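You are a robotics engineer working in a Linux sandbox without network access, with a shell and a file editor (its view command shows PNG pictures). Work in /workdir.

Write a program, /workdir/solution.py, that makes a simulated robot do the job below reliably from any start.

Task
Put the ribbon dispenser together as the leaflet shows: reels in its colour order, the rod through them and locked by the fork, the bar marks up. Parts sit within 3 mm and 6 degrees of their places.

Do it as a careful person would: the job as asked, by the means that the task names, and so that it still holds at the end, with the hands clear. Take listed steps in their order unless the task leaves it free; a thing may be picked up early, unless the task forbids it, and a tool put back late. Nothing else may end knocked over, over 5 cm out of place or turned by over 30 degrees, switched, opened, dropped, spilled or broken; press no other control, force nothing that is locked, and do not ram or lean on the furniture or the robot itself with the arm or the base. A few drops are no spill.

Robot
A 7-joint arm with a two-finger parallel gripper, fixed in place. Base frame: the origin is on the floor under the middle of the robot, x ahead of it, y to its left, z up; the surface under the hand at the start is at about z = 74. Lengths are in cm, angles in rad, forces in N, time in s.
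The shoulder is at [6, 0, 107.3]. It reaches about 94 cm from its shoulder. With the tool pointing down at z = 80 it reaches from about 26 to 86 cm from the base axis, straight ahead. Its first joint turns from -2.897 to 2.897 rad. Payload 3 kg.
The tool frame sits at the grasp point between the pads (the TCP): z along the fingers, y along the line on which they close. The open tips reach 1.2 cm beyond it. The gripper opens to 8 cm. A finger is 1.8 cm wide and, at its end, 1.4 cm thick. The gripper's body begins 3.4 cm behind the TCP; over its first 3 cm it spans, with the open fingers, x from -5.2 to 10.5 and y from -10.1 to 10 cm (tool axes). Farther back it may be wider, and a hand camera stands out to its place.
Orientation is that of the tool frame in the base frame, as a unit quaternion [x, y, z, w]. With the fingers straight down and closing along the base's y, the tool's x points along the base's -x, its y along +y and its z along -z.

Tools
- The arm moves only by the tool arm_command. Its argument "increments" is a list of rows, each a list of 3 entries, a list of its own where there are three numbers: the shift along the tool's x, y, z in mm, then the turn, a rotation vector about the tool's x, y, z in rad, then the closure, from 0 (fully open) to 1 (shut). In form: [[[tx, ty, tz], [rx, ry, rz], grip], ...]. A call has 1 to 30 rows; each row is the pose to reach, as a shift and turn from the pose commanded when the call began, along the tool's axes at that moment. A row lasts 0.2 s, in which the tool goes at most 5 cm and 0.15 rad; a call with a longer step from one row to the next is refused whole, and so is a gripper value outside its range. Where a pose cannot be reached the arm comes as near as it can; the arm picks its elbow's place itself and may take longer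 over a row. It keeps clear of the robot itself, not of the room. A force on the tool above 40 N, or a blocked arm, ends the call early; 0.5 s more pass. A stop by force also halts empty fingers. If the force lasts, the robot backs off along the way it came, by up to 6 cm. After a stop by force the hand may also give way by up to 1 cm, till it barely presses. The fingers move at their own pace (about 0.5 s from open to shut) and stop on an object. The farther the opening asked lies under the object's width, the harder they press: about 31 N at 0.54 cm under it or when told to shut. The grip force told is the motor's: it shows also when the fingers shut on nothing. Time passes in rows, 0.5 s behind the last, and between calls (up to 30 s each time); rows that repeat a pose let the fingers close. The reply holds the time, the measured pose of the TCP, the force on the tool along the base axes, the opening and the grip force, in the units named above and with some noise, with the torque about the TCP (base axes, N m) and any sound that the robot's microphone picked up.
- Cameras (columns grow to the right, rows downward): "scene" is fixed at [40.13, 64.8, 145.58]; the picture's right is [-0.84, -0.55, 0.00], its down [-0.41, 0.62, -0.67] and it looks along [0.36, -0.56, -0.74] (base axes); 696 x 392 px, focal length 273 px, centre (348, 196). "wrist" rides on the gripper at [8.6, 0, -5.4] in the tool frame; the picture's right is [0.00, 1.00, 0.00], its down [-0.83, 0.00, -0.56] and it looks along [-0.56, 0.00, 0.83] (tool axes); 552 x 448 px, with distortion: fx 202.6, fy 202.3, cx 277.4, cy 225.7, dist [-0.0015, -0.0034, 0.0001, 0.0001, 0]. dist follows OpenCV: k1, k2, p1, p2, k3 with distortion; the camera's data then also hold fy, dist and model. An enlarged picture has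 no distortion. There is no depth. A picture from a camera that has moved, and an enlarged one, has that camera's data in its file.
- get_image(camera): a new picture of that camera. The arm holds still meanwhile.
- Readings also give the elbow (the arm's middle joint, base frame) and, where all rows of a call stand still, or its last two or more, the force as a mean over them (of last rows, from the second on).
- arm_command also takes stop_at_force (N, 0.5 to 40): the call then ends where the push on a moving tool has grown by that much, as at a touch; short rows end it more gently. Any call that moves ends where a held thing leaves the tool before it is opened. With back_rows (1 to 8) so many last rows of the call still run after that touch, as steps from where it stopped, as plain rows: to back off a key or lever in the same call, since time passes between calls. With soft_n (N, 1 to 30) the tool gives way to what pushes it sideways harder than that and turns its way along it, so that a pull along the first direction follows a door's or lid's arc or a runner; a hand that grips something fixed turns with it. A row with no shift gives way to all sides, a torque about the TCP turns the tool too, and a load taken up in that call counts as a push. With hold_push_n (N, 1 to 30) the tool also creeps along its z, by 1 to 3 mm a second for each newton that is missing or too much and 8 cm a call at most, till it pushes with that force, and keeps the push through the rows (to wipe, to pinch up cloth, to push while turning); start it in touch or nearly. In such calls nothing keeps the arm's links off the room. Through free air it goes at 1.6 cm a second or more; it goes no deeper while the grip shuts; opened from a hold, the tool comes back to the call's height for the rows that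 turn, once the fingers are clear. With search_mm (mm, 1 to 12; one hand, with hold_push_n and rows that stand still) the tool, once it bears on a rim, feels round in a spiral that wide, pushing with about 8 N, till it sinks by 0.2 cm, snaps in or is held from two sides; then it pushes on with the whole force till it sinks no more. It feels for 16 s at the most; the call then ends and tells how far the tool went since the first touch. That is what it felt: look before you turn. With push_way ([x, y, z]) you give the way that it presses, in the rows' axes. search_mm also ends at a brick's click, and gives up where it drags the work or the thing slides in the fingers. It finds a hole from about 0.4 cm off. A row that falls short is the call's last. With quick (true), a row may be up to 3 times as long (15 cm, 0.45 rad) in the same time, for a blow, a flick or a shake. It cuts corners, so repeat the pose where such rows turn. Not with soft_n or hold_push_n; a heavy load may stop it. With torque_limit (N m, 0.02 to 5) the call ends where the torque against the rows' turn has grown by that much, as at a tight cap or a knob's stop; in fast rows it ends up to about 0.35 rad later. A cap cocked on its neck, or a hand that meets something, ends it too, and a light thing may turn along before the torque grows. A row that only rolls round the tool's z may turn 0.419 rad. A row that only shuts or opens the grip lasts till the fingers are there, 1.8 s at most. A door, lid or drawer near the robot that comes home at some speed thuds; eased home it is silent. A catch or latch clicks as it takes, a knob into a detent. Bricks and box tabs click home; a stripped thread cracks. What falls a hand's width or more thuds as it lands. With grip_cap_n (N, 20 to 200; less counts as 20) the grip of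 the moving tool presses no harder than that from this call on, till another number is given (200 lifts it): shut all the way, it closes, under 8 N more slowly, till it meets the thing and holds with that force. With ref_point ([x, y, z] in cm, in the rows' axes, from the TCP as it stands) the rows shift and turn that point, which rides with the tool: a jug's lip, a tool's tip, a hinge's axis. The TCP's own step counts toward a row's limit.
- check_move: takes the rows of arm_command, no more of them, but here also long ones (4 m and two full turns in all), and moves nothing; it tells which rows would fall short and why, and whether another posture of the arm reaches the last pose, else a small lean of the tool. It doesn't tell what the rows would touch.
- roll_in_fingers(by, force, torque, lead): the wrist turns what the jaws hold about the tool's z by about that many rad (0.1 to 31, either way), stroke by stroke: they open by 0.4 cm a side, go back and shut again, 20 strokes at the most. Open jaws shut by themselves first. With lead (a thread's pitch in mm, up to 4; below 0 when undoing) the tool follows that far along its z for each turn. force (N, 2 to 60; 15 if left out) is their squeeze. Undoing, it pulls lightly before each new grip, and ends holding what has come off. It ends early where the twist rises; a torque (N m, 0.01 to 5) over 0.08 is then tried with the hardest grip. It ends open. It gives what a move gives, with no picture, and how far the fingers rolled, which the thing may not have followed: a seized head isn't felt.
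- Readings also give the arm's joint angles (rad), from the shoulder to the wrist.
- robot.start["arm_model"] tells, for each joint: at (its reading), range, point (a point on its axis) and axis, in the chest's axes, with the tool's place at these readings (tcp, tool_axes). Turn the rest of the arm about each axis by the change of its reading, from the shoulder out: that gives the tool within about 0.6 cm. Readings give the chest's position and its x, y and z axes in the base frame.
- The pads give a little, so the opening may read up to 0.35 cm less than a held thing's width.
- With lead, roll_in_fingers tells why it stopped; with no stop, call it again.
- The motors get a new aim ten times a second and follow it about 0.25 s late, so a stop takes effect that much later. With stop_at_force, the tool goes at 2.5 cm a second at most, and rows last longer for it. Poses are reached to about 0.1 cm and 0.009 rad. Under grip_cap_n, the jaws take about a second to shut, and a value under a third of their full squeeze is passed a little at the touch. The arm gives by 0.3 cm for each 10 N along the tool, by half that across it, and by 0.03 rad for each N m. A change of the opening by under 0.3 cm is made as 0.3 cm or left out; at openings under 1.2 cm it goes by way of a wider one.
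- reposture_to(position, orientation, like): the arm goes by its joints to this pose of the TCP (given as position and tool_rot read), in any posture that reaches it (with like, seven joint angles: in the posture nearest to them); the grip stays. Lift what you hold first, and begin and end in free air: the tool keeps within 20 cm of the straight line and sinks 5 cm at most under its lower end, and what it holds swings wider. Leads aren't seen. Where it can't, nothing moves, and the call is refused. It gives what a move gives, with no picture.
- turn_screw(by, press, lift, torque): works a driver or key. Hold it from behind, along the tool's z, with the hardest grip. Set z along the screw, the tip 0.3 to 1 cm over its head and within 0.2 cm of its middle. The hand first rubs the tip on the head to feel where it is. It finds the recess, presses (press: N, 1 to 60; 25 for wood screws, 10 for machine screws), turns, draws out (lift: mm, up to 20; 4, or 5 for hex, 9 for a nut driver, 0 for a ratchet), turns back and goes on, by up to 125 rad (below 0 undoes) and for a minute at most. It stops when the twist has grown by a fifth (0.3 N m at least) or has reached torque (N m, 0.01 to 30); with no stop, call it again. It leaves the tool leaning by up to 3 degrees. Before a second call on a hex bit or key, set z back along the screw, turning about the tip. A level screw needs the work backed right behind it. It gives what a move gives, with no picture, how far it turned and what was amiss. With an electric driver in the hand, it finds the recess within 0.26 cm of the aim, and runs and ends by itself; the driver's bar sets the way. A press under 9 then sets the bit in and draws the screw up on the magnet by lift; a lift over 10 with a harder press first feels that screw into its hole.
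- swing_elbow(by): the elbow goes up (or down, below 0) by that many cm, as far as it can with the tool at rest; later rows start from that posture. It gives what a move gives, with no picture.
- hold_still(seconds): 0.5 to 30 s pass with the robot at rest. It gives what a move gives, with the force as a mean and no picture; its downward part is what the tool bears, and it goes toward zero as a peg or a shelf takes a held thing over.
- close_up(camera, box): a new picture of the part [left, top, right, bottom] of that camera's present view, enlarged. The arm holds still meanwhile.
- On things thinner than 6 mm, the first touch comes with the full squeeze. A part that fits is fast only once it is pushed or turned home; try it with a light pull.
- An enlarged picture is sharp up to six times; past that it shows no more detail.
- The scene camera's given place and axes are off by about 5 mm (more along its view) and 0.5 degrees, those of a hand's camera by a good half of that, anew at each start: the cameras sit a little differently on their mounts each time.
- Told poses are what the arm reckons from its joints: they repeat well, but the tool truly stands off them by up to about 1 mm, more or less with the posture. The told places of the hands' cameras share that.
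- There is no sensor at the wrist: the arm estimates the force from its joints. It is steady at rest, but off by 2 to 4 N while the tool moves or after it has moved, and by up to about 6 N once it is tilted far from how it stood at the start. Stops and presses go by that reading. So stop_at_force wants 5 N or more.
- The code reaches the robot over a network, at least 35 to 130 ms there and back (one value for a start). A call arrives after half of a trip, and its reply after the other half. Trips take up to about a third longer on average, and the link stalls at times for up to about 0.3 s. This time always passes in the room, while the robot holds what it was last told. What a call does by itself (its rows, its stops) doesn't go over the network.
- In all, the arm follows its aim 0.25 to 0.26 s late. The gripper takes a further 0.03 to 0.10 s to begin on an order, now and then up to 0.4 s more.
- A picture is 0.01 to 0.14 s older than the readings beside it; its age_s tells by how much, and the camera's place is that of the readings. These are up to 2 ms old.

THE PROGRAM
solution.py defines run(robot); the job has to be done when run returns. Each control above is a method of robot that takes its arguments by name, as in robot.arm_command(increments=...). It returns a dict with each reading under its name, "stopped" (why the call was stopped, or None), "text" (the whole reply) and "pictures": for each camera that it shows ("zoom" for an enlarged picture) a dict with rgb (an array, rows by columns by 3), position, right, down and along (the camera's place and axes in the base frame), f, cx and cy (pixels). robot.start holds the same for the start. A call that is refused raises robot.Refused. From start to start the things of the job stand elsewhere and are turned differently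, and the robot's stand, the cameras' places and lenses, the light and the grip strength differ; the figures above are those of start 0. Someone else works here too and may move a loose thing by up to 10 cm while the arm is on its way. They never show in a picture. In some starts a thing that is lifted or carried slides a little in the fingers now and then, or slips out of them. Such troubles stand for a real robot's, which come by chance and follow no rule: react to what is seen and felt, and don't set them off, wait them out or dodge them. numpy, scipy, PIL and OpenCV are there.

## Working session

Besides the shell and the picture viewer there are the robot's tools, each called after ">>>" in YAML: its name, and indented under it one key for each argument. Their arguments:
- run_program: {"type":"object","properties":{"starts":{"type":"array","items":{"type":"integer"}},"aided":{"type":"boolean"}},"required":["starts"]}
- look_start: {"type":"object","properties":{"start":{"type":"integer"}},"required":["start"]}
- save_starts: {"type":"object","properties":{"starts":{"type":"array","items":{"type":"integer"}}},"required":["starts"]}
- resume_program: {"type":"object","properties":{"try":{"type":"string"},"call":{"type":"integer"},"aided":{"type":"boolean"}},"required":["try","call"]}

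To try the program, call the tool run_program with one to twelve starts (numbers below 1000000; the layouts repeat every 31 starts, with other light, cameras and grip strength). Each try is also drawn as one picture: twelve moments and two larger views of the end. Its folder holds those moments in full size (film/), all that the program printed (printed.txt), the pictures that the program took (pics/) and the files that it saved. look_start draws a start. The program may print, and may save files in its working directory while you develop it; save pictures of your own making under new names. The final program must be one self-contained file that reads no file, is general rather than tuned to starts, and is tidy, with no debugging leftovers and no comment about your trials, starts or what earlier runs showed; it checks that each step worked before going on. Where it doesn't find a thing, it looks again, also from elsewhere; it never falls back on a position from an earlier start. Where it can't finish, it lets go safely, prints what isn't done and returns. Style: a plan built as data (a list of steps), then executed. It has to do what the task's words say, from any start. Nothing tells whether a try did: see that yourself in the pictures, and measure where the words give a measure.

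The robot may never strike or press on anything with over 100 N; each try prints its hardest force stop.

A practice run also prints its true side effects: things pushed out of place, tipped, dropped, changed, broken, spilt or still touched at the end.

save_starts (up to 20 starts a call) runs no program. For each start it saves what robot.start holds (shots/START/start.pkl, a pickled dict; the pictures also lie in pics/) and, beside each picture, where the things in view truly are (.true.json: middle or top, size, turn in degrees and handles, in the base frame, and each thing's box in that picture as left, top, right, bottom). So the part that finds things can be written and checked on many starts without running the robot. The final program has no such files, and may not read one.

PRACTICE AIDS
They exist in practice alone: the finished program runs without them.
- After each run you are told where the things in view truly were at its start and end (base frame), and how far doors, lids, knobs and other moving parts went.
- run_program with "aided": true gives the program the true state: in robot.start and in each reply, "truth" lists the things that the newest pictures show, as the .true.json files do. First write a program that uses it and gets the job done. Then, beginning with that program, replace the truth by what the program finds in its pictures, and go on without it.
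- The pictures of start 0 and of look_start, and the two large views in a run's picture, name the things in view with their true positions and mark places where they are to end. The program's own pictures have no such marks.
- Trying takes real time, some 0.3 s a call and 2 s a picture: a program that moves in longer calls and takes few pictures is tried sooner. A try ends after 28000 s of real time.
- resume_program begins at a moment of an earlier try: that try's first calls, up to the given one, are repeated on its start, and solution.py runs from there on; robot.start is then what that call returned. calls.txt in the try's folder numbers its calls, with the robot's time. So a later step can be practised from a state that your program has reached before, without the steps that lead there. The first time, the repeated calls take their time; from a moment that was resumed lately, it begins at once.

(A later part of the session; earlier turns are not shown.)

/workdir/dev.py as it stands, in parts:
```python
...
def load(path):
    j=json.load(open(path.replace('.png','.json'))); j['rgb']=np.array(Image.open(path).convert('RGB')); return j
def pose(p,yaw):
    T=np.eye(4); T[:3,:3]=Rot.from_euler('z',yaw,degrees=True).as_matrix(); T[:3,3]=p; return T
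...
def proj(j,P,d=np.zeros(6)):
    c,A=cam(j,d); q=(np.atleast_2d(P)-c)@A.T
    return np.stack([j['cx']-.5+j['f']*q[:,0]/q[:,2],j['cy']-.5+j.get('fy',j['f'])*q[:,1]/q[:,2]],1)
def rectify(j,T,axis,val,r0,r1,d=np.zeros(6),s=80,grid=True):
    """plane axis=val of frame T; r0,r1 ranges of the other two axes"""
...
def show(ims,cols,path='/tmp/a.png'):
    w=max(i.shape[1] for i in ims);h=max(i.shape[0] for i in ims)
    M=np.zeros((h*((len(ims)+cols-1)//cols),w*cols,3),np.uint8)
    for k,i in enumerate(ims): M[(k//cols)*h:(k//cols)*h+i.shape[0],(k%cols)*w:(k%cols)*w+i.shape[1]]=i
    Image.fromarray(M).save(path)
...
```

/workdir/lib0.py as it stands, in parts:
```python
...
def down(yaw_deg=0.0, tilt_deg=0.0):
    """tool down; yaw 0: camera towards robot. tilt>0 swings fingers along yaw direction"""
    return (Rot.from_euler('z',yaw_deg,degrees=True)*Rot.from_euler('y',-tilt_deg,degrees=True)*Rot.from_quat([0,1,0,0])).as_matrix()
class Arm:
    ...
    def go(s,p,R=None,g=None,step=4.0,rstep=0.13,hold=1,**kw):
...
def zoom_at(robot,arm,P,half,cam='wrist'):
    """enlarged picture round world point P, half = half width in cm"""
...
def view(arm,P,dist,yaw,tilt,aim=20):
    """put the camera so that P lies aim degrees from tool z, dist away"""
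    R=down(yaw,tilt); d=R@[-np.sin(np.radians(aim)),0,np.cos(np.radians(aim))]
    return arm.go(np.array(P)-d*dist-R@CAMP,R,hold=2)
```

View /tmp/a.png

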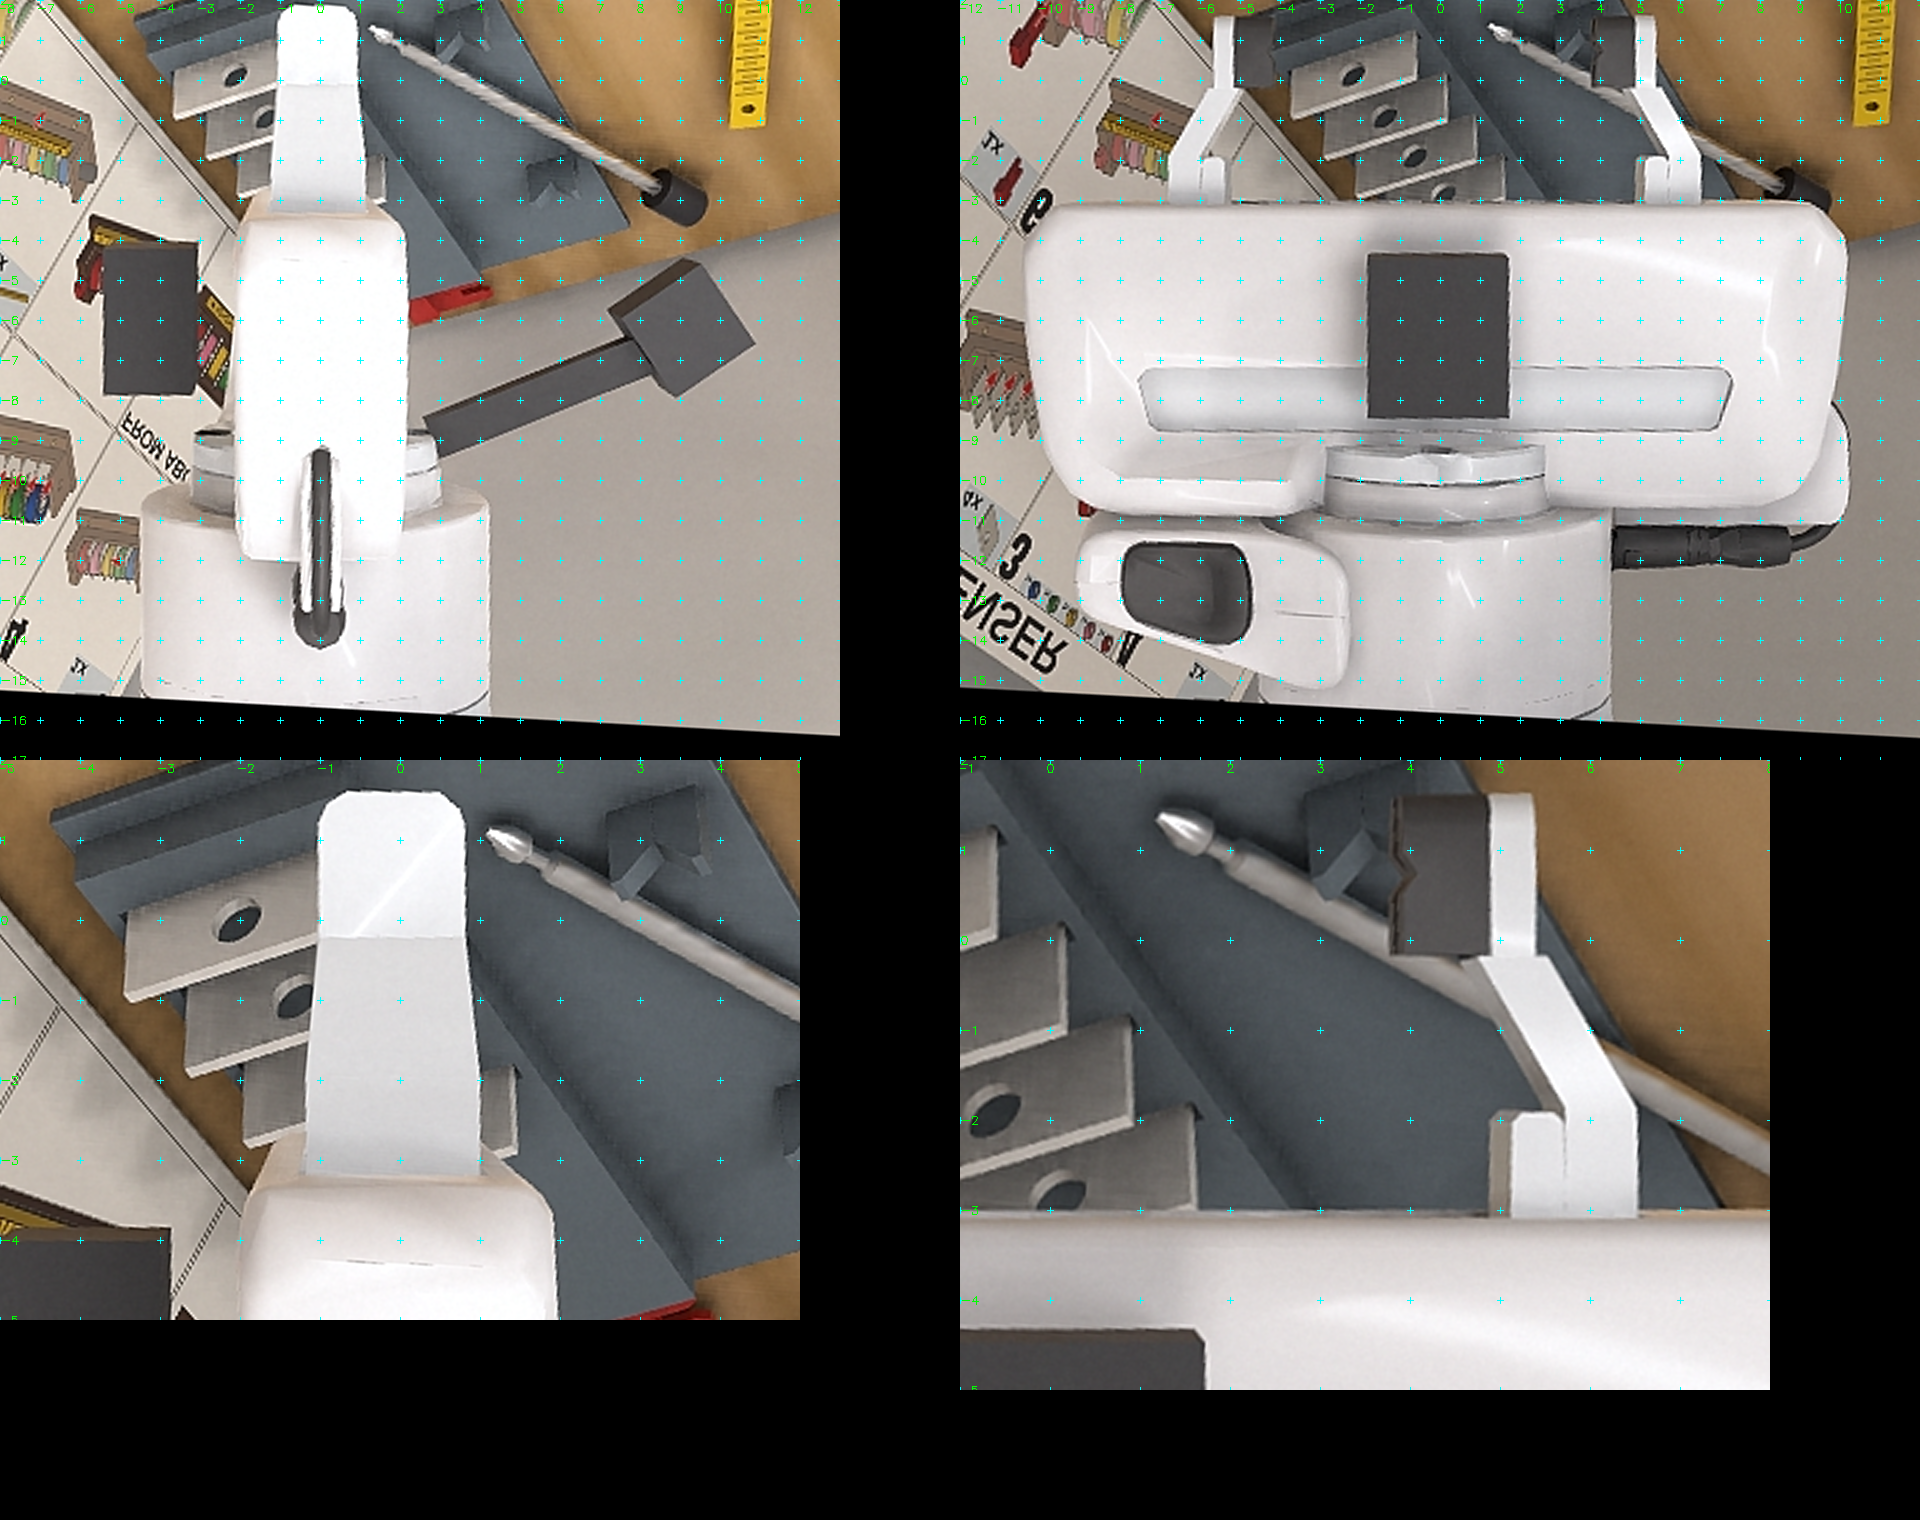

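```bash
cd /workdir
cat > m3.py <<'E'
from dev import *
d=np.array([0.3445,-0.0152,-0.0375,-0.0009,-0.007,-0.0005])
L=lambda n:load(f'runs/005_start0/pics/{n}_zoom.png')
B=pose([71.5,-13.5,73.97],-90); F=pose([74.8,-28.3,73.97],-2);Rd=pose([64.2,-15.4,73.97],-116)
ims=[rectify(L('003'),F,2,.8,(-4,4),(-2.5,2.5),d),rectify(L('008'),F,2,1.3,(-4,4),(-2.5,2.5),d),
 rectify(L('019'),Rd,2,1.12,(-13,-5),(-2.5,2.5),d),rectify(L('020'),Rd,2,1.2,(5,13),(-2.5,2.5),d),
 rectify(L('014'),B,0,.2,(0,8),(.5,5.5),d),rectify(L('004'),B,2,2.0,(-1,7),(1,8),d,s=57),
 ]
show(ims,2)
names='003 004 005 008 009 010 014 015 016 018 019 020 021 024 025 026 027 031 032 033 035 036 037'.split()
def tri(l,T):
    o=[(L(names[int(v//336)*4+int(u//414)]),(u%414+.5)/.75-.5,(v%336+.5)/.75-.5) for u,v in l]
    r=least_squares(lambda x:np.concatenate([proj(j,T[:3,:3]@x+T[:3,3],d)[0]-(u,v) for j,u,v in o]),[0,0,1.])
    return np.round(r.x,2),np.round(np.abs(r.fun).max(),1)
def onz(u,v,T,z):
    j=L(names[int(v//336)*4+int(u//414)]);u,v=(u%414+.5)/.75-.5,(v%336+.5)/.75-.5
    r=least_squares(lambda x:proj(j,T[:3,:3]@np.r_[x,z]+T[:3,3],d)[0]-(u,v),[0,0.]);return np.round(r.x,2)
print('slot',tri([(609,126),(198,464),(1075,344)],B),tri([(633,126),(221,465),(1076,367)],B),tri([(603,209),(180,544),(969,346)],B),tri([(627,209),(205,546),(968,370)],B))
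print('div top',tri([(820,91),(1147,549)],B),tri([(774,318),(338,669),(907,554)],B))
print('block corner',tri([(290,46),(1539,65),(59,1275),(1482,1514-0)][:3],B))
print('plate',onz(832,111,B,.6),onz(9,1156,B,.6),onz(371,1156,B,.6),onz(327,912,B,.6))
print('rest1',tri([(1040,124),(99,1170),(567,1325)],B),tri([(1036,215),(101,1211),(623,1322)],B))
print('rest2',tri([(808,769),(297,1169),(387,878)],B),tri([(797,858),(292,1210),(282,878)],B),tri([(795,812),(337,830)],B))
print('tip',tri([(134,840),(802,927),(1087,886),(1077,1110)],Rd))
Tr=pose([62,39.5,73.97],-90)
print('tray',onz(19,1762,Tr,.6),onz(371,1775,Tr,.6),onz(490,1641,Tr,.6),onz(739,1641,Tr,.6))
print('ridge',tri([(894,1809),(232,1799),(753,1551)],Tr),tri([(1147,1820),(340,1799),(742,1627)],Tr),onz(985,1787,Tr,.6),onz(1051,1791,Tr,.6),onz(897,1783,Tr,.6),onz(1141,1792,Tr,.6))
E
python3 m3.py
```

```text
slot (array([4.92, 2.8 , 2.1 ]), np.float64(2.1)) (array([4.27, 2.77, 2.12]), np.float64(1.1)) (array([4.95, 5.4 , 2.1 ]), np.float64(1.3)) (array([4.18, 5.5 , 1.97]), np.float64(1.6))
div top (array([0.29, 0.89, 4.81]), np.float64(0.0)) (array([0.34, 7.47, 4.85]), np.float64(1.2))
block corner (array([12.68,  0.5 ,  1.11]), np.float64(5.2))
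plate [13.47 -8.43] [13.22 -8.63] [-13.2   -8.42] [-13.26  -8.37]
rest1 (array([ 6.37, -7.77,  3.03]), np.float64(7.8)) (array([ 6.41, -5.27,  2.97]), np.float64(3.3))
rest2 (array([-7.37, -7.71,  3.08]), np.float64(3.5)) (array([-7.39, -5.22,  3.06]), np.float64(0.9)) (array([-7.25, -6.61,  1.89]), np.float64(8.1))
tip (array([-11.63,  -0.03,   1.05]), np.float64(4.6))
tray [-9.45 -9.26] [-9.56  9.26] [9.39 9.23] [-9.36  9.35]
ridge (array([-8.8 ,  1.93,  1.61]), np.float64(11.8)) (array([-8.98,  7.58,  1.78]), np.float64(3.5)) [-8.88  4.03] [-8.85  5.59] [-8.88  1.96] [-8.93  7.71]
```

View /tmp/a.png

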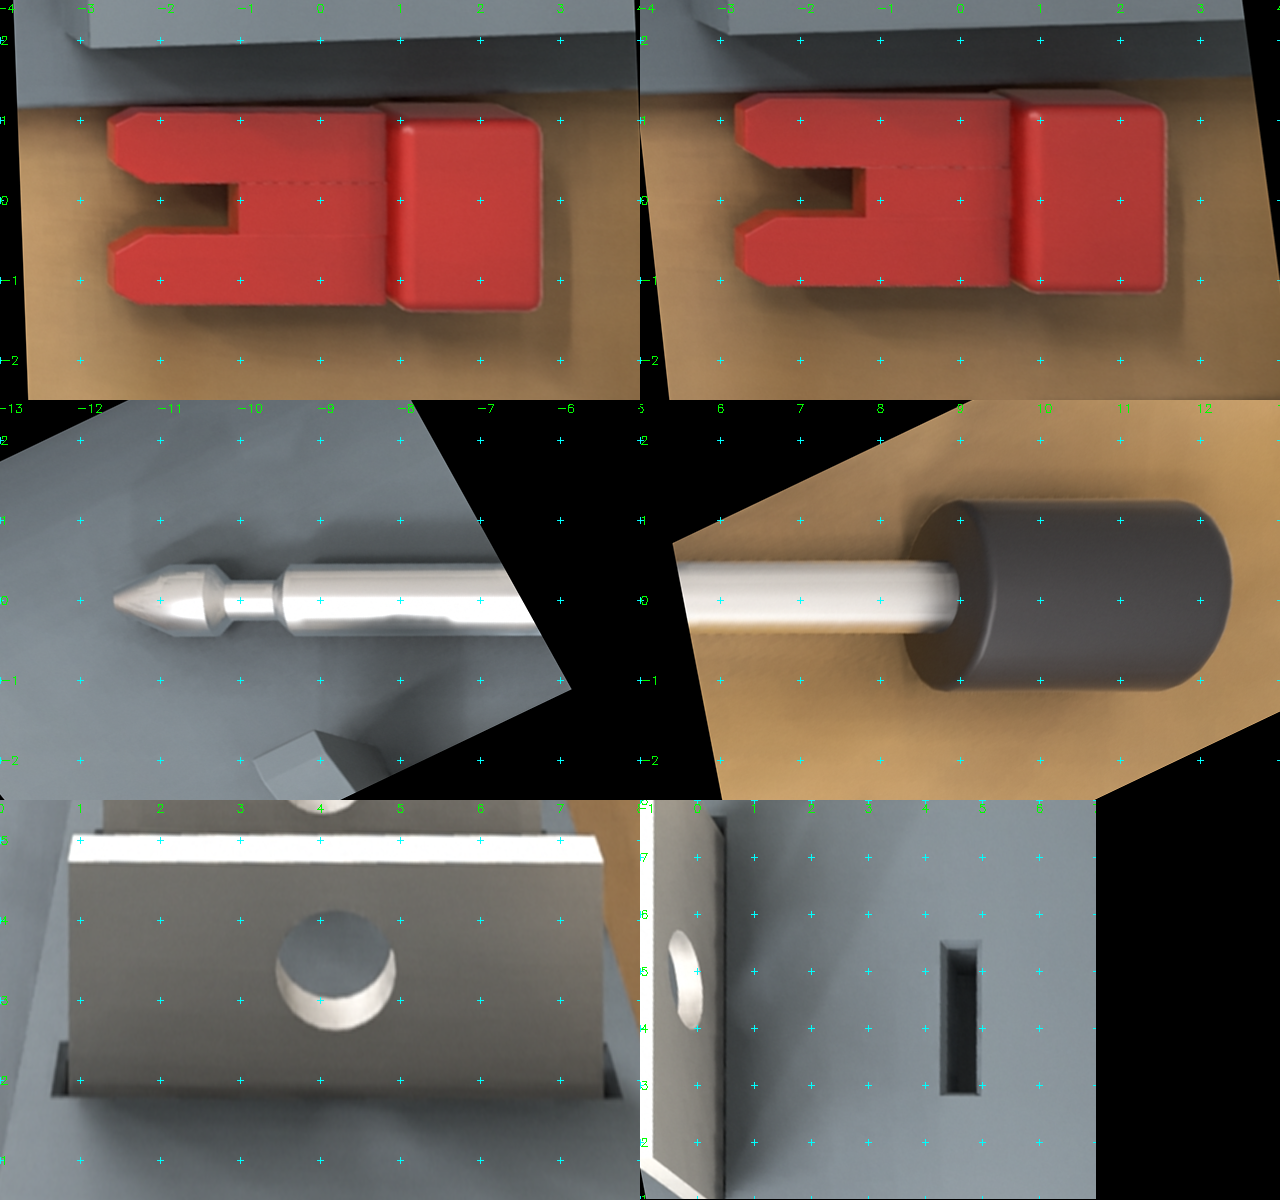

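```bash
cd /workdir
cat lib0.py > solution.py; cat >> solution.py <<'E'
def run(robot):
    a=Arm(robot)
    def rep(t):
        l=a.last; print(t,'cmd',np.round(a.p,2),'pos',l['position'],'F',l.get('mean force',l['ft_force']),'T',l['ft_torque'],l['grip_width'],l['grip_force'])
    def camrel():
        r=robot.close_up(camera='wrist',box=[140,230,410,400]); w=r['pictures']['zoom']; R=Rot.from_quat(r['tool_rot']).as_matrix()
        print('  cam-pos',np.round(R.T@(w['position']-np.array(r['position'])),2),'cam-cmd',np.round(a.R.T@(w['position']-a.p),2),'pos-cmd',np.round(np.array(r['position'])-a.p,2),'rot',np.round(Rot.from_matrix(a.R.T@R).as_rotvec(),4),[ (t['centre'],t['yaw'],t['tilt']) for t in r['truth'] if t['name']=='ribbon dispenser'])
    yaw=-108.24; Rz=Rot.from_euler('z',yaw,degrees=True).as_matrix()
    W=np.array([63.9,14.9,74])+Rz@[-8.62,1.1,0]
    R=down(yaw+90)
    camrel()
    a.go(W+[0,0,15],R,g=.5,hold=2); rep('over'); camrel()
    a.go(W+[0,0,15],down(yaw+180),g=.5,hold=2); rep('over'); camrel()
    a.go(W+[0,0,15],R,g=.5,hold=2); rep('over'); camrel()
    a.go(W+[0,0,4.6],R,hold=3); rep('down'); camrel()
    a.go(a.p,g=1,hold=5); rep('grip'); camrel()
    a.go(W+[0,0,7.6],step=.5,hold=5); rep('lift'); camrel()
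    a.last=robot.hold_still(seconds=2); rep('still'); camrel()
    robot.close_up(camera='scene',box=[300,160,440,260])
    a.go(W+[-18,0,7.6],down(yaw+130),step=2,hold=2); rep('moved'); camrel()
    a.go(W+[-18,0,4.6],step=.5,hold=2); rep('put'); camrel()
    a.go(a.p,g=.5,hold=4); a.go(a.p+[0,0,15],hold=2); rep('up');camrel()
E
```

```text
(no output)
```

>>> run_program:
  starts: [0]
  aided: true

```text
start 0: the program crashed; ended at 0 s after 1 calls; force stops 0; side effects: none; picture: runs/006_start0/film.png
truly, at the start (base frame, cm): ribbon dispenser middle [63.9, 14.9, 77.2], turned -108.0 degrees; ribbon reel middle [57.2, 39.5, 77.2], turned -90.0 degrees; ribbon reel middle [66.8, 33.7, 77.2], turned -90.0 degrees; ribbon reel middle [66.7, 54.7, 75.1], turned -42.0 degrees; ribbon reel middle [57.2, 45.3, 77.2], turned -90.0 degrees; ribbon reel middle [66.8, 39.5, 77.2], turned -90.0 degrees; reel divider middle [75.7, -3.0, 76.8], turned -90.0 degrees; reel divider middle [75.7, -6.5, 76.8], turned -90.0 degrees; reel divider middle [75.7, -10.0, 76.8], turned -90.0 degrees; reel divider middle [75.7, -13.5, 76.8], turned -90.0 degrees; reel rod middle [64.2, -15.4, 75.1], turned -116.0 degrees; locking fork middle [74.8, -28.3, 74.6], turned -2.0 degrees; measuring bar middle [51.9, -12.2, 74.7], turned -72.0 degrees
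truly, at the end (base frame, cm): ribbon dispenser middle [63.9, 14.9, 77.2], turned -108.0 degrees; ribbon reel middle [57.2, 39.5, 77.2], turned -90.0 degrees; ribbon reel middle [66.8, 33.7, 77.2], turned -90.0 degrees; ribbon reel middle [66.7, 54.7, 75.1], turned -42.0 degrees; ribbon reel middle [57.2, 45.3, 77.2], turned -90.0 degrees; ribbon reel middle [66.8, 39.5, 77.2], turned -90.0 degrees; reel divider middle [75.7, -3.0, 76.8], turned -90.0 degrees; reel divider middle [75.7, -6.5, 76.8], turned -90.0 degrees; reel divider middle [75.7, -10.0, 76.8], turned -90.0 degrees; reel divider middle [75.7, -13.5, 76.8], turned -90.0 degrees; reel rod middle [64.2, -15.4, 75.1], turned -116.0 degrees; locking fork middle [74.8, -28.3, 74.6], turned -2.0 degrees; measuring bar middle [51.9, -12.2, 74.7], turned -72.0 degrees
Traceback (most recent call last):
  File "solution.py", line 51, in run
    camrel()
    ~~~~~~^^
  File "solution.py", line 46, in camrel
    r=robot.close_up(camera='wrist',box=[140,230,410,400]); w=r['pictures']['zoom']; R=Rot.from_quat(r['tool_rot']).as_matrix()
                                                                                                     ~^^^^^^^^^^^^
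KeyError: 'tool_rot'
```

```bash
cd /workdir; python3 - <<'E'
s=open('solution.py').read()
s=s.replace("r=robot.close_up(camera='wrist',box=[140,230,410,400]); w=r['pictures']['zoom'];","r=robot.get_image(camera='wrist'); w=r['pictures']['wrist']; r={**a.last,**r};")
s=s.replace("    yaw=-108.24;","    print(robot.get_image(camera='wrist').keys(),robot.close_up(camera='wrist',box=[140,230,410,400]).keys())\n    yaw=-108.24;")
open('solution.py','w').write(s)
E
```

```text
(no output)
```

>>> run_program:
  starts: [0]
  aided: true

```text
start 0: the program ran to its end; ended at 29 s after 25 calls; force stops 0; side effects: none; picture: runs/007_start0/film.png
truly, at the start (base frame, cm): ribbon dispenser middle [63.9, 14.9, 77.2], turned -108.0 degrees; ribbon reel middle [57.2, 39.5, 77.2], turned -90.0 degrees; ribbon reel middle [66.8, 33.7, 77.2], turned -90.0 degrees; ribbon reel middle [66.7, 54.7, 75.1], turned -42.0 degrees; ribbon reel middle [57.2, 45.3, 77.2], turned -90.0 degrees; ribbon reel middle [66.8, 39.5, 77.2], turned -90.0 degrees; reel divider middle [75.7, -3.0, 76.8], turned -90.0 degrees; reel divider middle [75.7, -6.5, 76.8], turned -90.0 degrees; reel divider middle [75.7, -10.0, 76.8], turned -90.0 degrees; reel divider middle [75.7, -13.5, 76.8], turned -90.0 degrees; reel rod middle [64.2, -15.4, 75.1], turned -116.0 degrees; locking fork middle [74.8, -28.3, 74.6], turned -2.0 degrees; measuring bar middle [51.9, -12.2, 74.7], turned -72.0 degrees
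truly, at the end (base frame, cm): ribbon dispenser middle [51.8, 14.4, 77.2], turned -69.0 degrees; ribbon reel middle [57.2, 39.5, 77.2], turned -90.0 degrees; ribbon reel middle [66.8, 33.7, 77.2], turned -90.0 degrees; ribbon reel middle [66.7, 54.7, 75.1], turned -42.0 degrees; ribbon reel middle [57.2, 45.3, 77.2], turned -90.0 degrees; ribbon reel middle [66.8, 39.5, 77.2], turned -90.0 degrees; reel divider middle [75.7, -3.0, 76.8], turned -90.0 degrees; reel divider middle [75.7, -6.5, 76.8], turned -90.0 degrees; reel divider middle [75.7, -10.0, 76.8], turned -90.0 degrees; reel divider middle [75.7, -13.5, 76.8], turned -90.0 degrees; reel rod middle [64.2, -15.4, 75.1], turned -116.0 degrees; locking fork middle [74.8, -28.3, 74.6], turned -2.0 degrees; measuring bar middle [51.9, -12.2, 74.7], turned -72.0 degrees; purple ribbon reel middle [57.2, 33.7, 77.2], turned -90.0 degrees; reel tray middle [62.0, 39.5, 74.8], turned -90.0 degrees
5] T [-0.04, -0.05, -0.12] 4.0 0.0
  cam-pos [ 8.6  -0.05 -5.4 ] cam-cmd [ 8.62 -0.13 -5.4 ] pos-cmd [-0.02 -0.03  0.01] rot [-0.0023 -0.0017 -0.0032] [([63.9, 14.9, 77.2], -108.0, 0)]
over cmd [67.64 22.74 89.  ] pos [67.61, 22.67, 88.99] F [0.18, 0.18, -1.41] T [-0.07, 0.17, -0.11] 4.0 0.0
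  cam-pos [ 8.72 -0.01 -5.43] cam-cmd [ 8.8   0.04 -5.42] pos-cmd [-0.03 -0.07 -0.01] rot [ 0.0028 -0.0004  0.0026] [([63.9, 14.9, 77.2], -108.0, 0)]
over cmd [67.64 22.74 89.  ] pos [67.61, 22.72, 88.96] F [0.83, 0.5, -0.11] T [-0.08, 0.17, -0.15] 4.0 0.1
  cam-pos [ 8.62 -0.1  -5.44] cam-cmd [ 8.65 -0.15 -5.39] pos-cmd [-0.03 -0.02 -0.04] rot [-0.0023 -0.0017 -0.0009] [([63.9, 14.9, 77.2], -108.0, 0)]
down cmd [67.64 22.74 78.6 ] pos [67.62, 22.73, 78.58] F [1.89, -0.71, -0.83] T [0.08, 0.23, -0.02] 4.0 0.1
  cam-pos [ 8.62 -0.08 -5.39] cam-cmd [ 8.64 -0.14 -5.36] pos-cmd [-0.02 -0.01 -0.02] rot [-0.0023 -0.0017 -0.0032] [([63.9, 14.9, 77.2], -108.0, 0)]
grip cmd [67.64 22.74 78.6 ] pos [67.65, 22.8, 78.6] F [2.13, 1.12, -0.27] T [0.18, 0.17, 0.0] 2.05 31.1
  cam-pos [ 8.63 -0.1  -5.42] cam-cmd [ 8.65 -0.08 -5.41] pos-cmd [0.01 0.06 0.  ] rot [-0.0023 -0.0017 -0.0032] [([63.8, 14.9, 77.2], -108.0, 0)]
lift cmd [67.64 22.74 81.6 ] pos [67.66, 22.75, 81.64] F [-0.43, 0.44, -14.34] T [0.79, -0.25, -0.15] 2.36 30.8
  cam-pos [ 8.64 -0.09 -5.39] cam-cmd [ 8.61 -0.07 -5.44] pos-cmd [0.02 0.01 0.04] rot [ 0.0023  0.0017 -0.0009] [([63.9, 15.1, 78.7], -108.0, 9)]
still cmd [67.64 22.74 81.6 ] pos [67.64, 22.75, 81.65] F [-0.28, 1.91, -13.75] T [0.64, -0.24, -0.13] 2.36 31.6
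  cam-pos [ 8.63 -0.06 -5.38] cam-cmd [ 8.61 -0.04 -5.46] pos-cmd [-0.    0.01  0.05] rot [ 0.0046  0.0033 -0.0009] [([63.9, 15.1, 78.7], -108.0, 9)]
moved cmd [49.64 22.74 81.6 ] pos [49.64, 22.77, 81.62] F [0.61, -0.66, -12.05] T [0.97, 0.16, -0.11] 2.33 30.5
  cam-pos [ 8.67 -0.08 -5.44] cam-cmd [ 8.62 -0.02 -5.51] pos-cmd [-0.    0.03  0.02] rot [0.0008 0.0063 0.0034] [([51.7, 14.6, 78.6], -68.0, 8)]
put cmd [49.64 22.74 78.6 ] pos [49.62, 22.83, 79.12] F [-3.92, 0.61, 0.43] T [0.44, 0.49, 0.05] 2.08 30.9
  cam-pos [ 8.7  -0.09 -5.4 ] cam-cmd [ 8.63  0.08 -6.02] pos-cmd [-0.02  0.09  0.52] rot [0.006  0.0113 0.0054] [([51.8, 14.3, 77.2], -68.0, 0)]
up cmd [49.64 22.74 93.6 ] pos [49.62, 22.73, 93.56] F [-0.51, 1.13, 0.12] T [-0.14, -0.07, -0.18] 3.97 0.0
  cam-pos [ 8.69 -0.07 -5.41] cam-cmd [ 8.69 -0.03 -5.4 ] pos-cmd [-0.02 -0.01 -0.04] rot [-0.0008  0.0039  0.0054] [([51.8, 14.4, 77.2], -69.0, 0)]
```

```bash
cd /workdir; cat runs/007_start0/printed.txt
```

```text
dict_keys(['stopped', 'text', 'taken', 'truth', 'pictures']) dict_keys(['stopped', 'text', '2.03 times; it has an f, cx and cy of its own', 'truth', 'pictures'])
  cam-pos [ 8.67 -0.11 -5.41] cam-cmd [ 8.67 -0.11 -5.41] pos-cmd [0. 0. 0.] rot [0. 0. 0.] [([63.9, 14.9, 77.2], -108.0, 0)]
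over cmd [67.64 22.74 89.  ] pos [67.62, 22.71, 89.01] F [-0.21, -0.34, -2.35] T [-0.04, -0.05, -0.12] 4.0 0.0
  cam-pos [ 8.6  -0.05 -5.4 ] cam-cmd [ 8.62 -0.13 -5.4 ] pos-cmd [-0.02 -0.03  0.01] rot [-0.0023 -0.0017 -0.0032] [([63.9, 14.9, 77.2], -108.0, 0)]
over cmd [67.64 22.74 89.  ] pos [67.61, 22.67, 88.99] F [0.18, 0.18, -1.41] T [-0.07, 0.17, -0.11] 4.0 0.0
  cam-pos [ 8.72 -0.01 -5.43] cam-cmd [ 8.8   0.04 -5.42] pos-cmd [-0.03 -0.07 -0.01] rot [ 0.0028 -0.0004  0.0026] [([63.9, 14.9, 77.2], -108.0, 0)]
over cmd [67.64 22.74 89.  ] pos [67.61, 22.72, 88.96] F [0.83, 0.5, -0.11] T [-0.08, 0.17, -0.15] 4.0 0.1
  cam-pos [ 8.62 -0.1  -5.44] cam-cmd [ 8.65 -0.15 -5.39] pos-cmd [-0.03 -0.02 -0.04] rot [-0.0023 -0.0017 -0.0009] [([63.9, 14.9, 77.2], -108.0, 0)]
down cmd [67.64 22.74 78.6 ] pos [67.62, 22.73, 78.58] F [1.89, -0.71, -0.83] T [0.08, 0.23, -0.02] 4.0 0.1
  cam-pos [ 8.62 -0.08 -5.39] cam-cmd [ 8.64 -0.14 -5.36] pos-cmd [-0.02 -0.01 -0.02] rot [-0.0023 -0.0017 -0.0032] [([63.9, 14.9, 77.2], -108.0, 0)]
grip cmd [67.64 22.74 78.6 ] pos [67.65, 22.8, 78.6] F [2.13, 1.12, -0.27] T [0.18, 0.17, 0.0] 2.05 31.1
  cam-pos [ 8.63 -0.1  -5.42] cam-cmd [ 8.65 -0.08 -5.41] pos-cmd [0.01 0.06 0.  ] rot [-0.0023 -0.0017 -0.0032] [([63.8, 14.9, 77.2], -108.0, 0)]
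lift cmd [67.64 22.74 81.6 ] pos [67.66, 22.75, 81.64] F [-0.43, 0.44, -14.34] T [0.79, -0.25, -0.15] 2.36 30.8
  cam-pos [ 8.64 -0.09 -5.39] cam-cmd [ 8.61 -0.07 -5.44] pos-cmd [0.02 0.01 0.04] rot [ 0.0023  0.0017 -0.0009] [([63.9, 15.1, 78.7], -108.0, 9)]
still cmd [67.64 22.74 81.6 ] pos [67.64, 22.75, 81.65] F [-0.28, 1.91, -13.75] T [0.64, -0.24, -0.13] 2.36 31.6
  cam-pos [ 8.63 -0.06 -5.38] cam-cmd [ 8.61 -0.04 -5.46] pos-cmd [-0.    0.01  0.05] rot [ 0.0046  0.0033 -0.0009] [([63.9, 15.1, 78.7], -108.0, 9)]
moved cmd [49.64 22.74 81.6 ] pos [49.64, 22.77, 81.62] F [0.61, -0.66, -12.05] T [0.97, 0.16, -0.11] 2.33 30.5
  cam-pos [ 8.67 -0.08 -5.44] cam-cmd [ 8.62 -0.02 -5.51] pos-cmd [-0.    0.03  0.02] rot [0.0008 0.0063 0.0034] [([51.7, 14.6, 78.6], -68.0, 8)]
put cmd [49.64 22.74 78.6 ] pos [49.62, 22.83, 79.12] F [-3.92, 0.61, 0.43] T [0.44, 0.49, 0.05] 2.08 30.9
  cam-pos [ 8.7  -0.09 -5.4 ] cam-cmd [ 8.63  0.08 -6.02] pos-cmd [-0.02  0.09  0.52] rot [0.006  0.0113 0.0054] [([51.8, 14.3, 77.2], -68.0, 0)]
up cmd [49.64 22.74 93.6 ] pos [49.62, 22.73, 93.56] F [-0.51, 1.13, 0.12] T [-0.14, -0.07, -0.18] 3.97 0.0
  cam-pos [ 8.69 -0.07 -5.41] cam-cmd [ 8.69 -0.03 -5.4 ] pos-cmd [-0.02 -0.01 -0.04] rot [-0.0008  0.0039  0.0054] [([51.8, 14.4, 77.2], -69.0, 0)]
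```

```bash
cd /workdir
cat lib0.py > solution.py; cat >> solution.py <<'E'
def run(robot):
    a=Arm(robot)
    def rep(t):
        l=a.last; print(t,'err',np.round(np.array(l['position'])-a.p,2),'F',l.get('mean force',l['ft_force']),'T',l['ft_torque'],l['grip_width'],l['grip_force'],[x for x in l['text'].split('\n') if 'sound' in x or 'heard' in x])
    def G(w): return 1-w/8
    yaw=-108.24; Rz=Rot.from_euler('z',yaw,degrees=True).as_matrix()
    O=np.array([63.9,14.9,74])+Rz@[.66,1.1,0]+[.05,.1,0]
    D=lambda *p:O+Rz@p
    def zoom(): robot.close_up(camera='wrist',box=[177,190,377,380])
    for k,x in enumerate((-4.95,-1.65,1.65,4.95)):
        P=np.array([75.75,-3-3.5*k+.1,78.6])
        a.go(P+[0,0,9],down(90),g=0); a.go(P,step=2,hold=2); a.go(P,g=1,hold=4); rep('div grip')
        a.go(P+[0,0,9],step=2); 
        a.go(D(x,0,12),down(yaw+180)); a.go(D(x,0,7.4),step=2,hold=3); rep('pre')
        if k==0: zoom()
        a.go(D(x,0,6.4),step=.2,hold=3); rep('in')
        a.go(D(x,0,5.25),step=.3,hold=3); rep('home')
        a.go(a.p,g=0,hold=3); a.go(D(x,0,14))
    for P,x in (((57.2,39.5),-6.6),((66.8,33.7),-3.3),((57.2,45.3),3.3),((66.8,39.5),6.6)):
        P=np.array([P[0]+.05,P[1]+.1,77.2+.65])
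        a.go(P+[0,0,10],down(90),g=0); a.go(P,step=2,hold=2); a.go(P,g=1,hold=4); rep('reel grip')
        a.go(P+[0,0,10],step=2); rep('lifted')
        a.go(D(x,0,14),down(yaw+180)); a.go(D(x,0,9.5),step=2,hold=3)
        if x==-3.3: zoom()
        a.go(D(x,0,4.75),step=1,hold=3); rep('home')
        a.go(a.p,g=G(6.2),hold=3); a.go(D(x,0,14),step=2); a.go(a.p,g=0)
    # flat reel
    C=np.array([66.75,54.8,75.1]); Y=40
    R=down(Y,32); P=C+[0,0,.35]-R@[0,0,.3]
    a.go(P+[0,0,12],R); a.go(P,step=2,hold=2); rep('at flat'); a.go(P,g=1,hold=4); rep('flat grip'); zoom()
    a.go(P+[0,0,8],step=2); off=R.T@(C-P)
    R2=down(Y,-58); C2=np.array([42,40,76.65]); 
    print(robot.check_move(increments=[[list(10*a.R.T@(C2-R2@off+[0,0,6]-a.p)),list(Rot.from_matrix(a.R.T@R2).as_rotvec()),1]]))
    a.go(C2-R2@off+[0,0,6],R2); a.go(C2-R2@off,step=1,hold=3); rep('stand'); print(a.last['joint angles']); zoom(); zoom_at(robot,a,C2,15,'scene')
    a.go(a.p,g=G(6.4),hold=3)
    for t in (-45,-30,-15,0): a.go(C2-down(Y,t)@[0,0,.65],down(Y,t),hold=0)
    a.go(a.p,g=1,hold=4); rep('regrip'); zoom()
    a.go(a.p+[0,0,12],step=2); a.go(D(0,0,14),down(yaw+180)); a.go(D(0,0,4.75),step=1,hold=3); rep('home')
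    a.go(a.p,g=G(6.2),hold=3); a.go(D(0,0,14),step=2); a.go(a.p,g=.6)
    # rod
    e=np.array([np.cos(np.radians(-116)),np.sin(np.radians(-116)),0]); P=np.array([64.25,-15.3,75.17+.3])+e*7.6
    a.go(P+[0,0,12],down(-116)); a.go(P,step=2,hold=2); rep('at rod'); a.go(P,g=1,hold=4); rep('rod grip')
    robot.close_up(camera='wrist',box=[177,0,377,380])
    a.go(P+[0,0,8],step=1,hold=3); rep('rod up')
    robot.close_up(camera='wrist',box=[177,0,377,380]); zoom_at(robot,a,a.p-e*8,16,'scene')
    a.go(D(29.5,0,9),down(yaw),step=2); a.go(D(29.5,0,4.34),step=1,hold=3); rep('pre'); zoom_at(robot,a,D(9,0,4),8,'scene')
    for x in (26,22,18,14,10.6): a.go(D(x,0,4.34),step=.5,hold=3); rep('rod %g'%x)
    a.go(a.p,g=G(3.6),hold=3); a.go(D(13,0,8)); a.go(D(13.3,0,4.5),hold=2); a.go(a.p,g=1,hold=4); rep('knob')
    a.go(D(11.4,0,4.5),step=.3,hold=3); rep('knob in'); a.go(D(10.3,0,4.5),step=.2,hold=2,stop_at_force=6); rep('knob home'); print(Rz.T@(np.array(a.last['position'])-O))
    a.go(a.p,g=G(3.6),hold=3); a.go(a.p+[0,0,10])
    view(a,D(-9.3,0,6),15,yaw+180,0,0); zoom_at(robot,a,D(-9.3,0,4),3)
    view(a,D(0,0,4),22,yaw+90,-10,10); zoom_at(robot,a,D(-5,0,4),7); zoom_at(robot,a,D(6,0,4),7)
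    view(a,[51.9,-12.2,75],20,18,-10,10); zoom_at(robot,a,[51.9,-12.2,75],10)
E
```

```text
(no output)
```

>>> run_program:
  starts: [0]
  aided: true

```text
start 0: the program ran to its end; ended at 246 s after 135 calls; force stops 2, the hardest at 46 N; side effects: none; picture: runs/008_start0/film.png
truly, at the start (base frame, cm): ribbon dispenser middle [63.9, 14.9, 77.2], turned -108.0 degrees; ribbon reel middle [57.2, 39.5, 77.2], turned -90.0 degrees; ribbon reel middle [66.8, 33.7, 77.2], turned -90.0 degrees; ribbon reel middle [66.7, 54.7, 75.1], turned -42.0 degrees; ribbon reel middle [57.2, 45.3, 77.2], turned -90.0 degrees; ribbon reel middle [66.8, 39.5, 77.2], turned -90.0 degrees; reel divider middle [75.7, -3.0, 76.8], turned -90.0 degrees; reel divider middle [75.7, -6.5, 76.8], turned -90.0 degrees; reel divider middle [75.7, -10.0, 76.8], turned -90.0 degrees; reel divider middle [75.7, -13.5, 76.8], turned -90.0 degrees; reel rod middle [64.2, -15.4, 75.1], turned -116.0 degrees; locking fork middle [74.8, -28.3, 74.6], turned -2.0 degrees; measuring bar middle [51.9, -12.2, 74.7], turned -72.0 degrees
truly, at the end (base frame, cm): ribbon dispenser middle [63.6, 16.0, 77.2], turned -112.0 degrees; ribbon reel middle [66.9, 21.1, 78.0], turned -112.0 degrees; ribbon reel middle [65.0, 18.7, 78.7], turned -112.0 degrees; ribbon reel middle [40.2, 21.9, 76.6], turned 72.0 degrees; ribbon reel middle [63.2, 12.0, 78.0], turned -112.0 degrees; ribbon reel middle [62.0, 9.0, 78.1], turned -112.0 degrees; reel divider middle [67.8, 17.4, 77.1], turned -21.0 degrees; reel divider middle [65.0, 15.4, 77.5], turned -21.0 degrees; reel divider middle [63.9, 13.4, 77.4], turned -111.0 degrees; reel divider middle [62.6, 10.3, 77.4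], turned -112.0 degrees; reel rod middle [64.4, -15.5, 75.1], turned -115.0 degrees; locking fork middle [74.8, -28.3, 74.6], turned -2.0 degrees; measuring bar middle [51.9, -12.2, 74.7], turned -72.0 degrees; parts board middle [71.5, -13.5, 75.6], turned -90.0 degrees; dispenser leaflet middle [92.3, -6.2, 87.3], turned -91.0 degrees
6, 79.8]}, {'name': 'sample bouquet', 'centre': [92.5, 30.5, 85.1], 'size': [26.0, 15.0, 22.1], 'yaw': -90.0, 'tilt': 0, 'foot_top_z': [74.0, 96.1]}], 'pictures': {}}
stand err [ 0.04  0.04 -0.09] F [1.74, -0.37, -0.86] T [-0.14, 0.1, -0.07] 5.12 31.4 []
[0.744, 1.141, 0.089, 1.115, 0.024, 1.89, 0.124]
regrip err [-0.05  0.09 -0.03] F [-0.04, -0.36, -0.86] T [0.0, -0.09, -0.18] 5.05 31.2 []
stopped stopped in row 12: the force on the tool passed its limit at 46 N (the readings are from after the stop); the commanded pose is now the measured one
home err [0. 0. 0.] F [-15.85, -3.98, 38.0] T [-0.1, 0.04, 0.0] 5.02 31.0 []
stopped stopped in row 23: the arm was blocked; the commanded pose is now the measured one
stopped stopped in row 2: the arm was blocked (forearm on something outside); the commanded pose is now the measured one
at rod err [0. 0. 0.] F [0.1, -1.9, -0.8] T [0.04, -0.13, -0.07] 3.22 0.1 []
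stopped stopped in row 2: the arm was blocked (forearm on something outside); the commanded pose is now the measured one
rod grip err [0. 0. 0.] F [-1.1, -1.3, 0.0] T [0.12, -0.32, -0.14] 0.0 22.6 []
stopped stopped in row 4: the arm was blocked (forearm on something outside); the commanded pose is now the measured one
rod up err [0. 0. 0.] F [-1.1, -1.6, -1.4] T [0.12, -0.04, -0.09] 0.0 22.4 []
stopped stopped in row 2: the arm was blocked; the commanded pose is now the measured one
stopped stopped in row 7: the arm was blocked (forearm on something outside); the commanded pose is now the measured one
pre err [0. 0. 0.] F [1.2, -0.7, -0.5] T [-0.01, 0.21, -0.08] 0.0 21.6 []
rod 26 err [-0.01  0.01  0.01] F [-0.27, -1.53, -0.85] T [0.25, -0.04, 0.03] 0.0 22.1 []
rod 22 err [-0.01  0.01  0.02] F [-0.43, -0.93, -0.55] T [0.13, -0.11, -0.08] 0.0 22.0 []
rod 18 err [-0.06  0.02 -0.01] F [0.25, -1.24, -1.77] T [0.09, -0.06, 0.01] 0.0 22.5 []
rod 14 err [-0.06 -0.01  0.  ] F [0.84, -0.25, -0.48] T [-0.09, 0.03, 0.06] 0.0 21.9 []
rod 10.6 err [-0.11 -0.32  0.04] F [-4.0, -9.73, 1.39] T [0.33, -0.23, 0.08] 0.0 21.7 []
knob err [-0.1   0.   -0.02] F [-0.84, -0.84, -2.36] T [-0.04, 0.07, 0.23] 0.0 24.0 []
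knob in err [-0.05 -0.05  0.02] F [0.34, -0.69, -2.11] T [0.05, -0.11, -0.11] 0.0 24.8 []
stopped stopped in row 8: the force on the tool changed by as much as was asked; the commanded pose now lies on the row's line, as far along as the tool got
knob home err [0. 0. 0.] F [-1.93, -5.57, 0.24] T [-0.1, -0.03, -0.04] 0.0 24.2 []
[10.61090671 -0.02838351  4.5       ]
```

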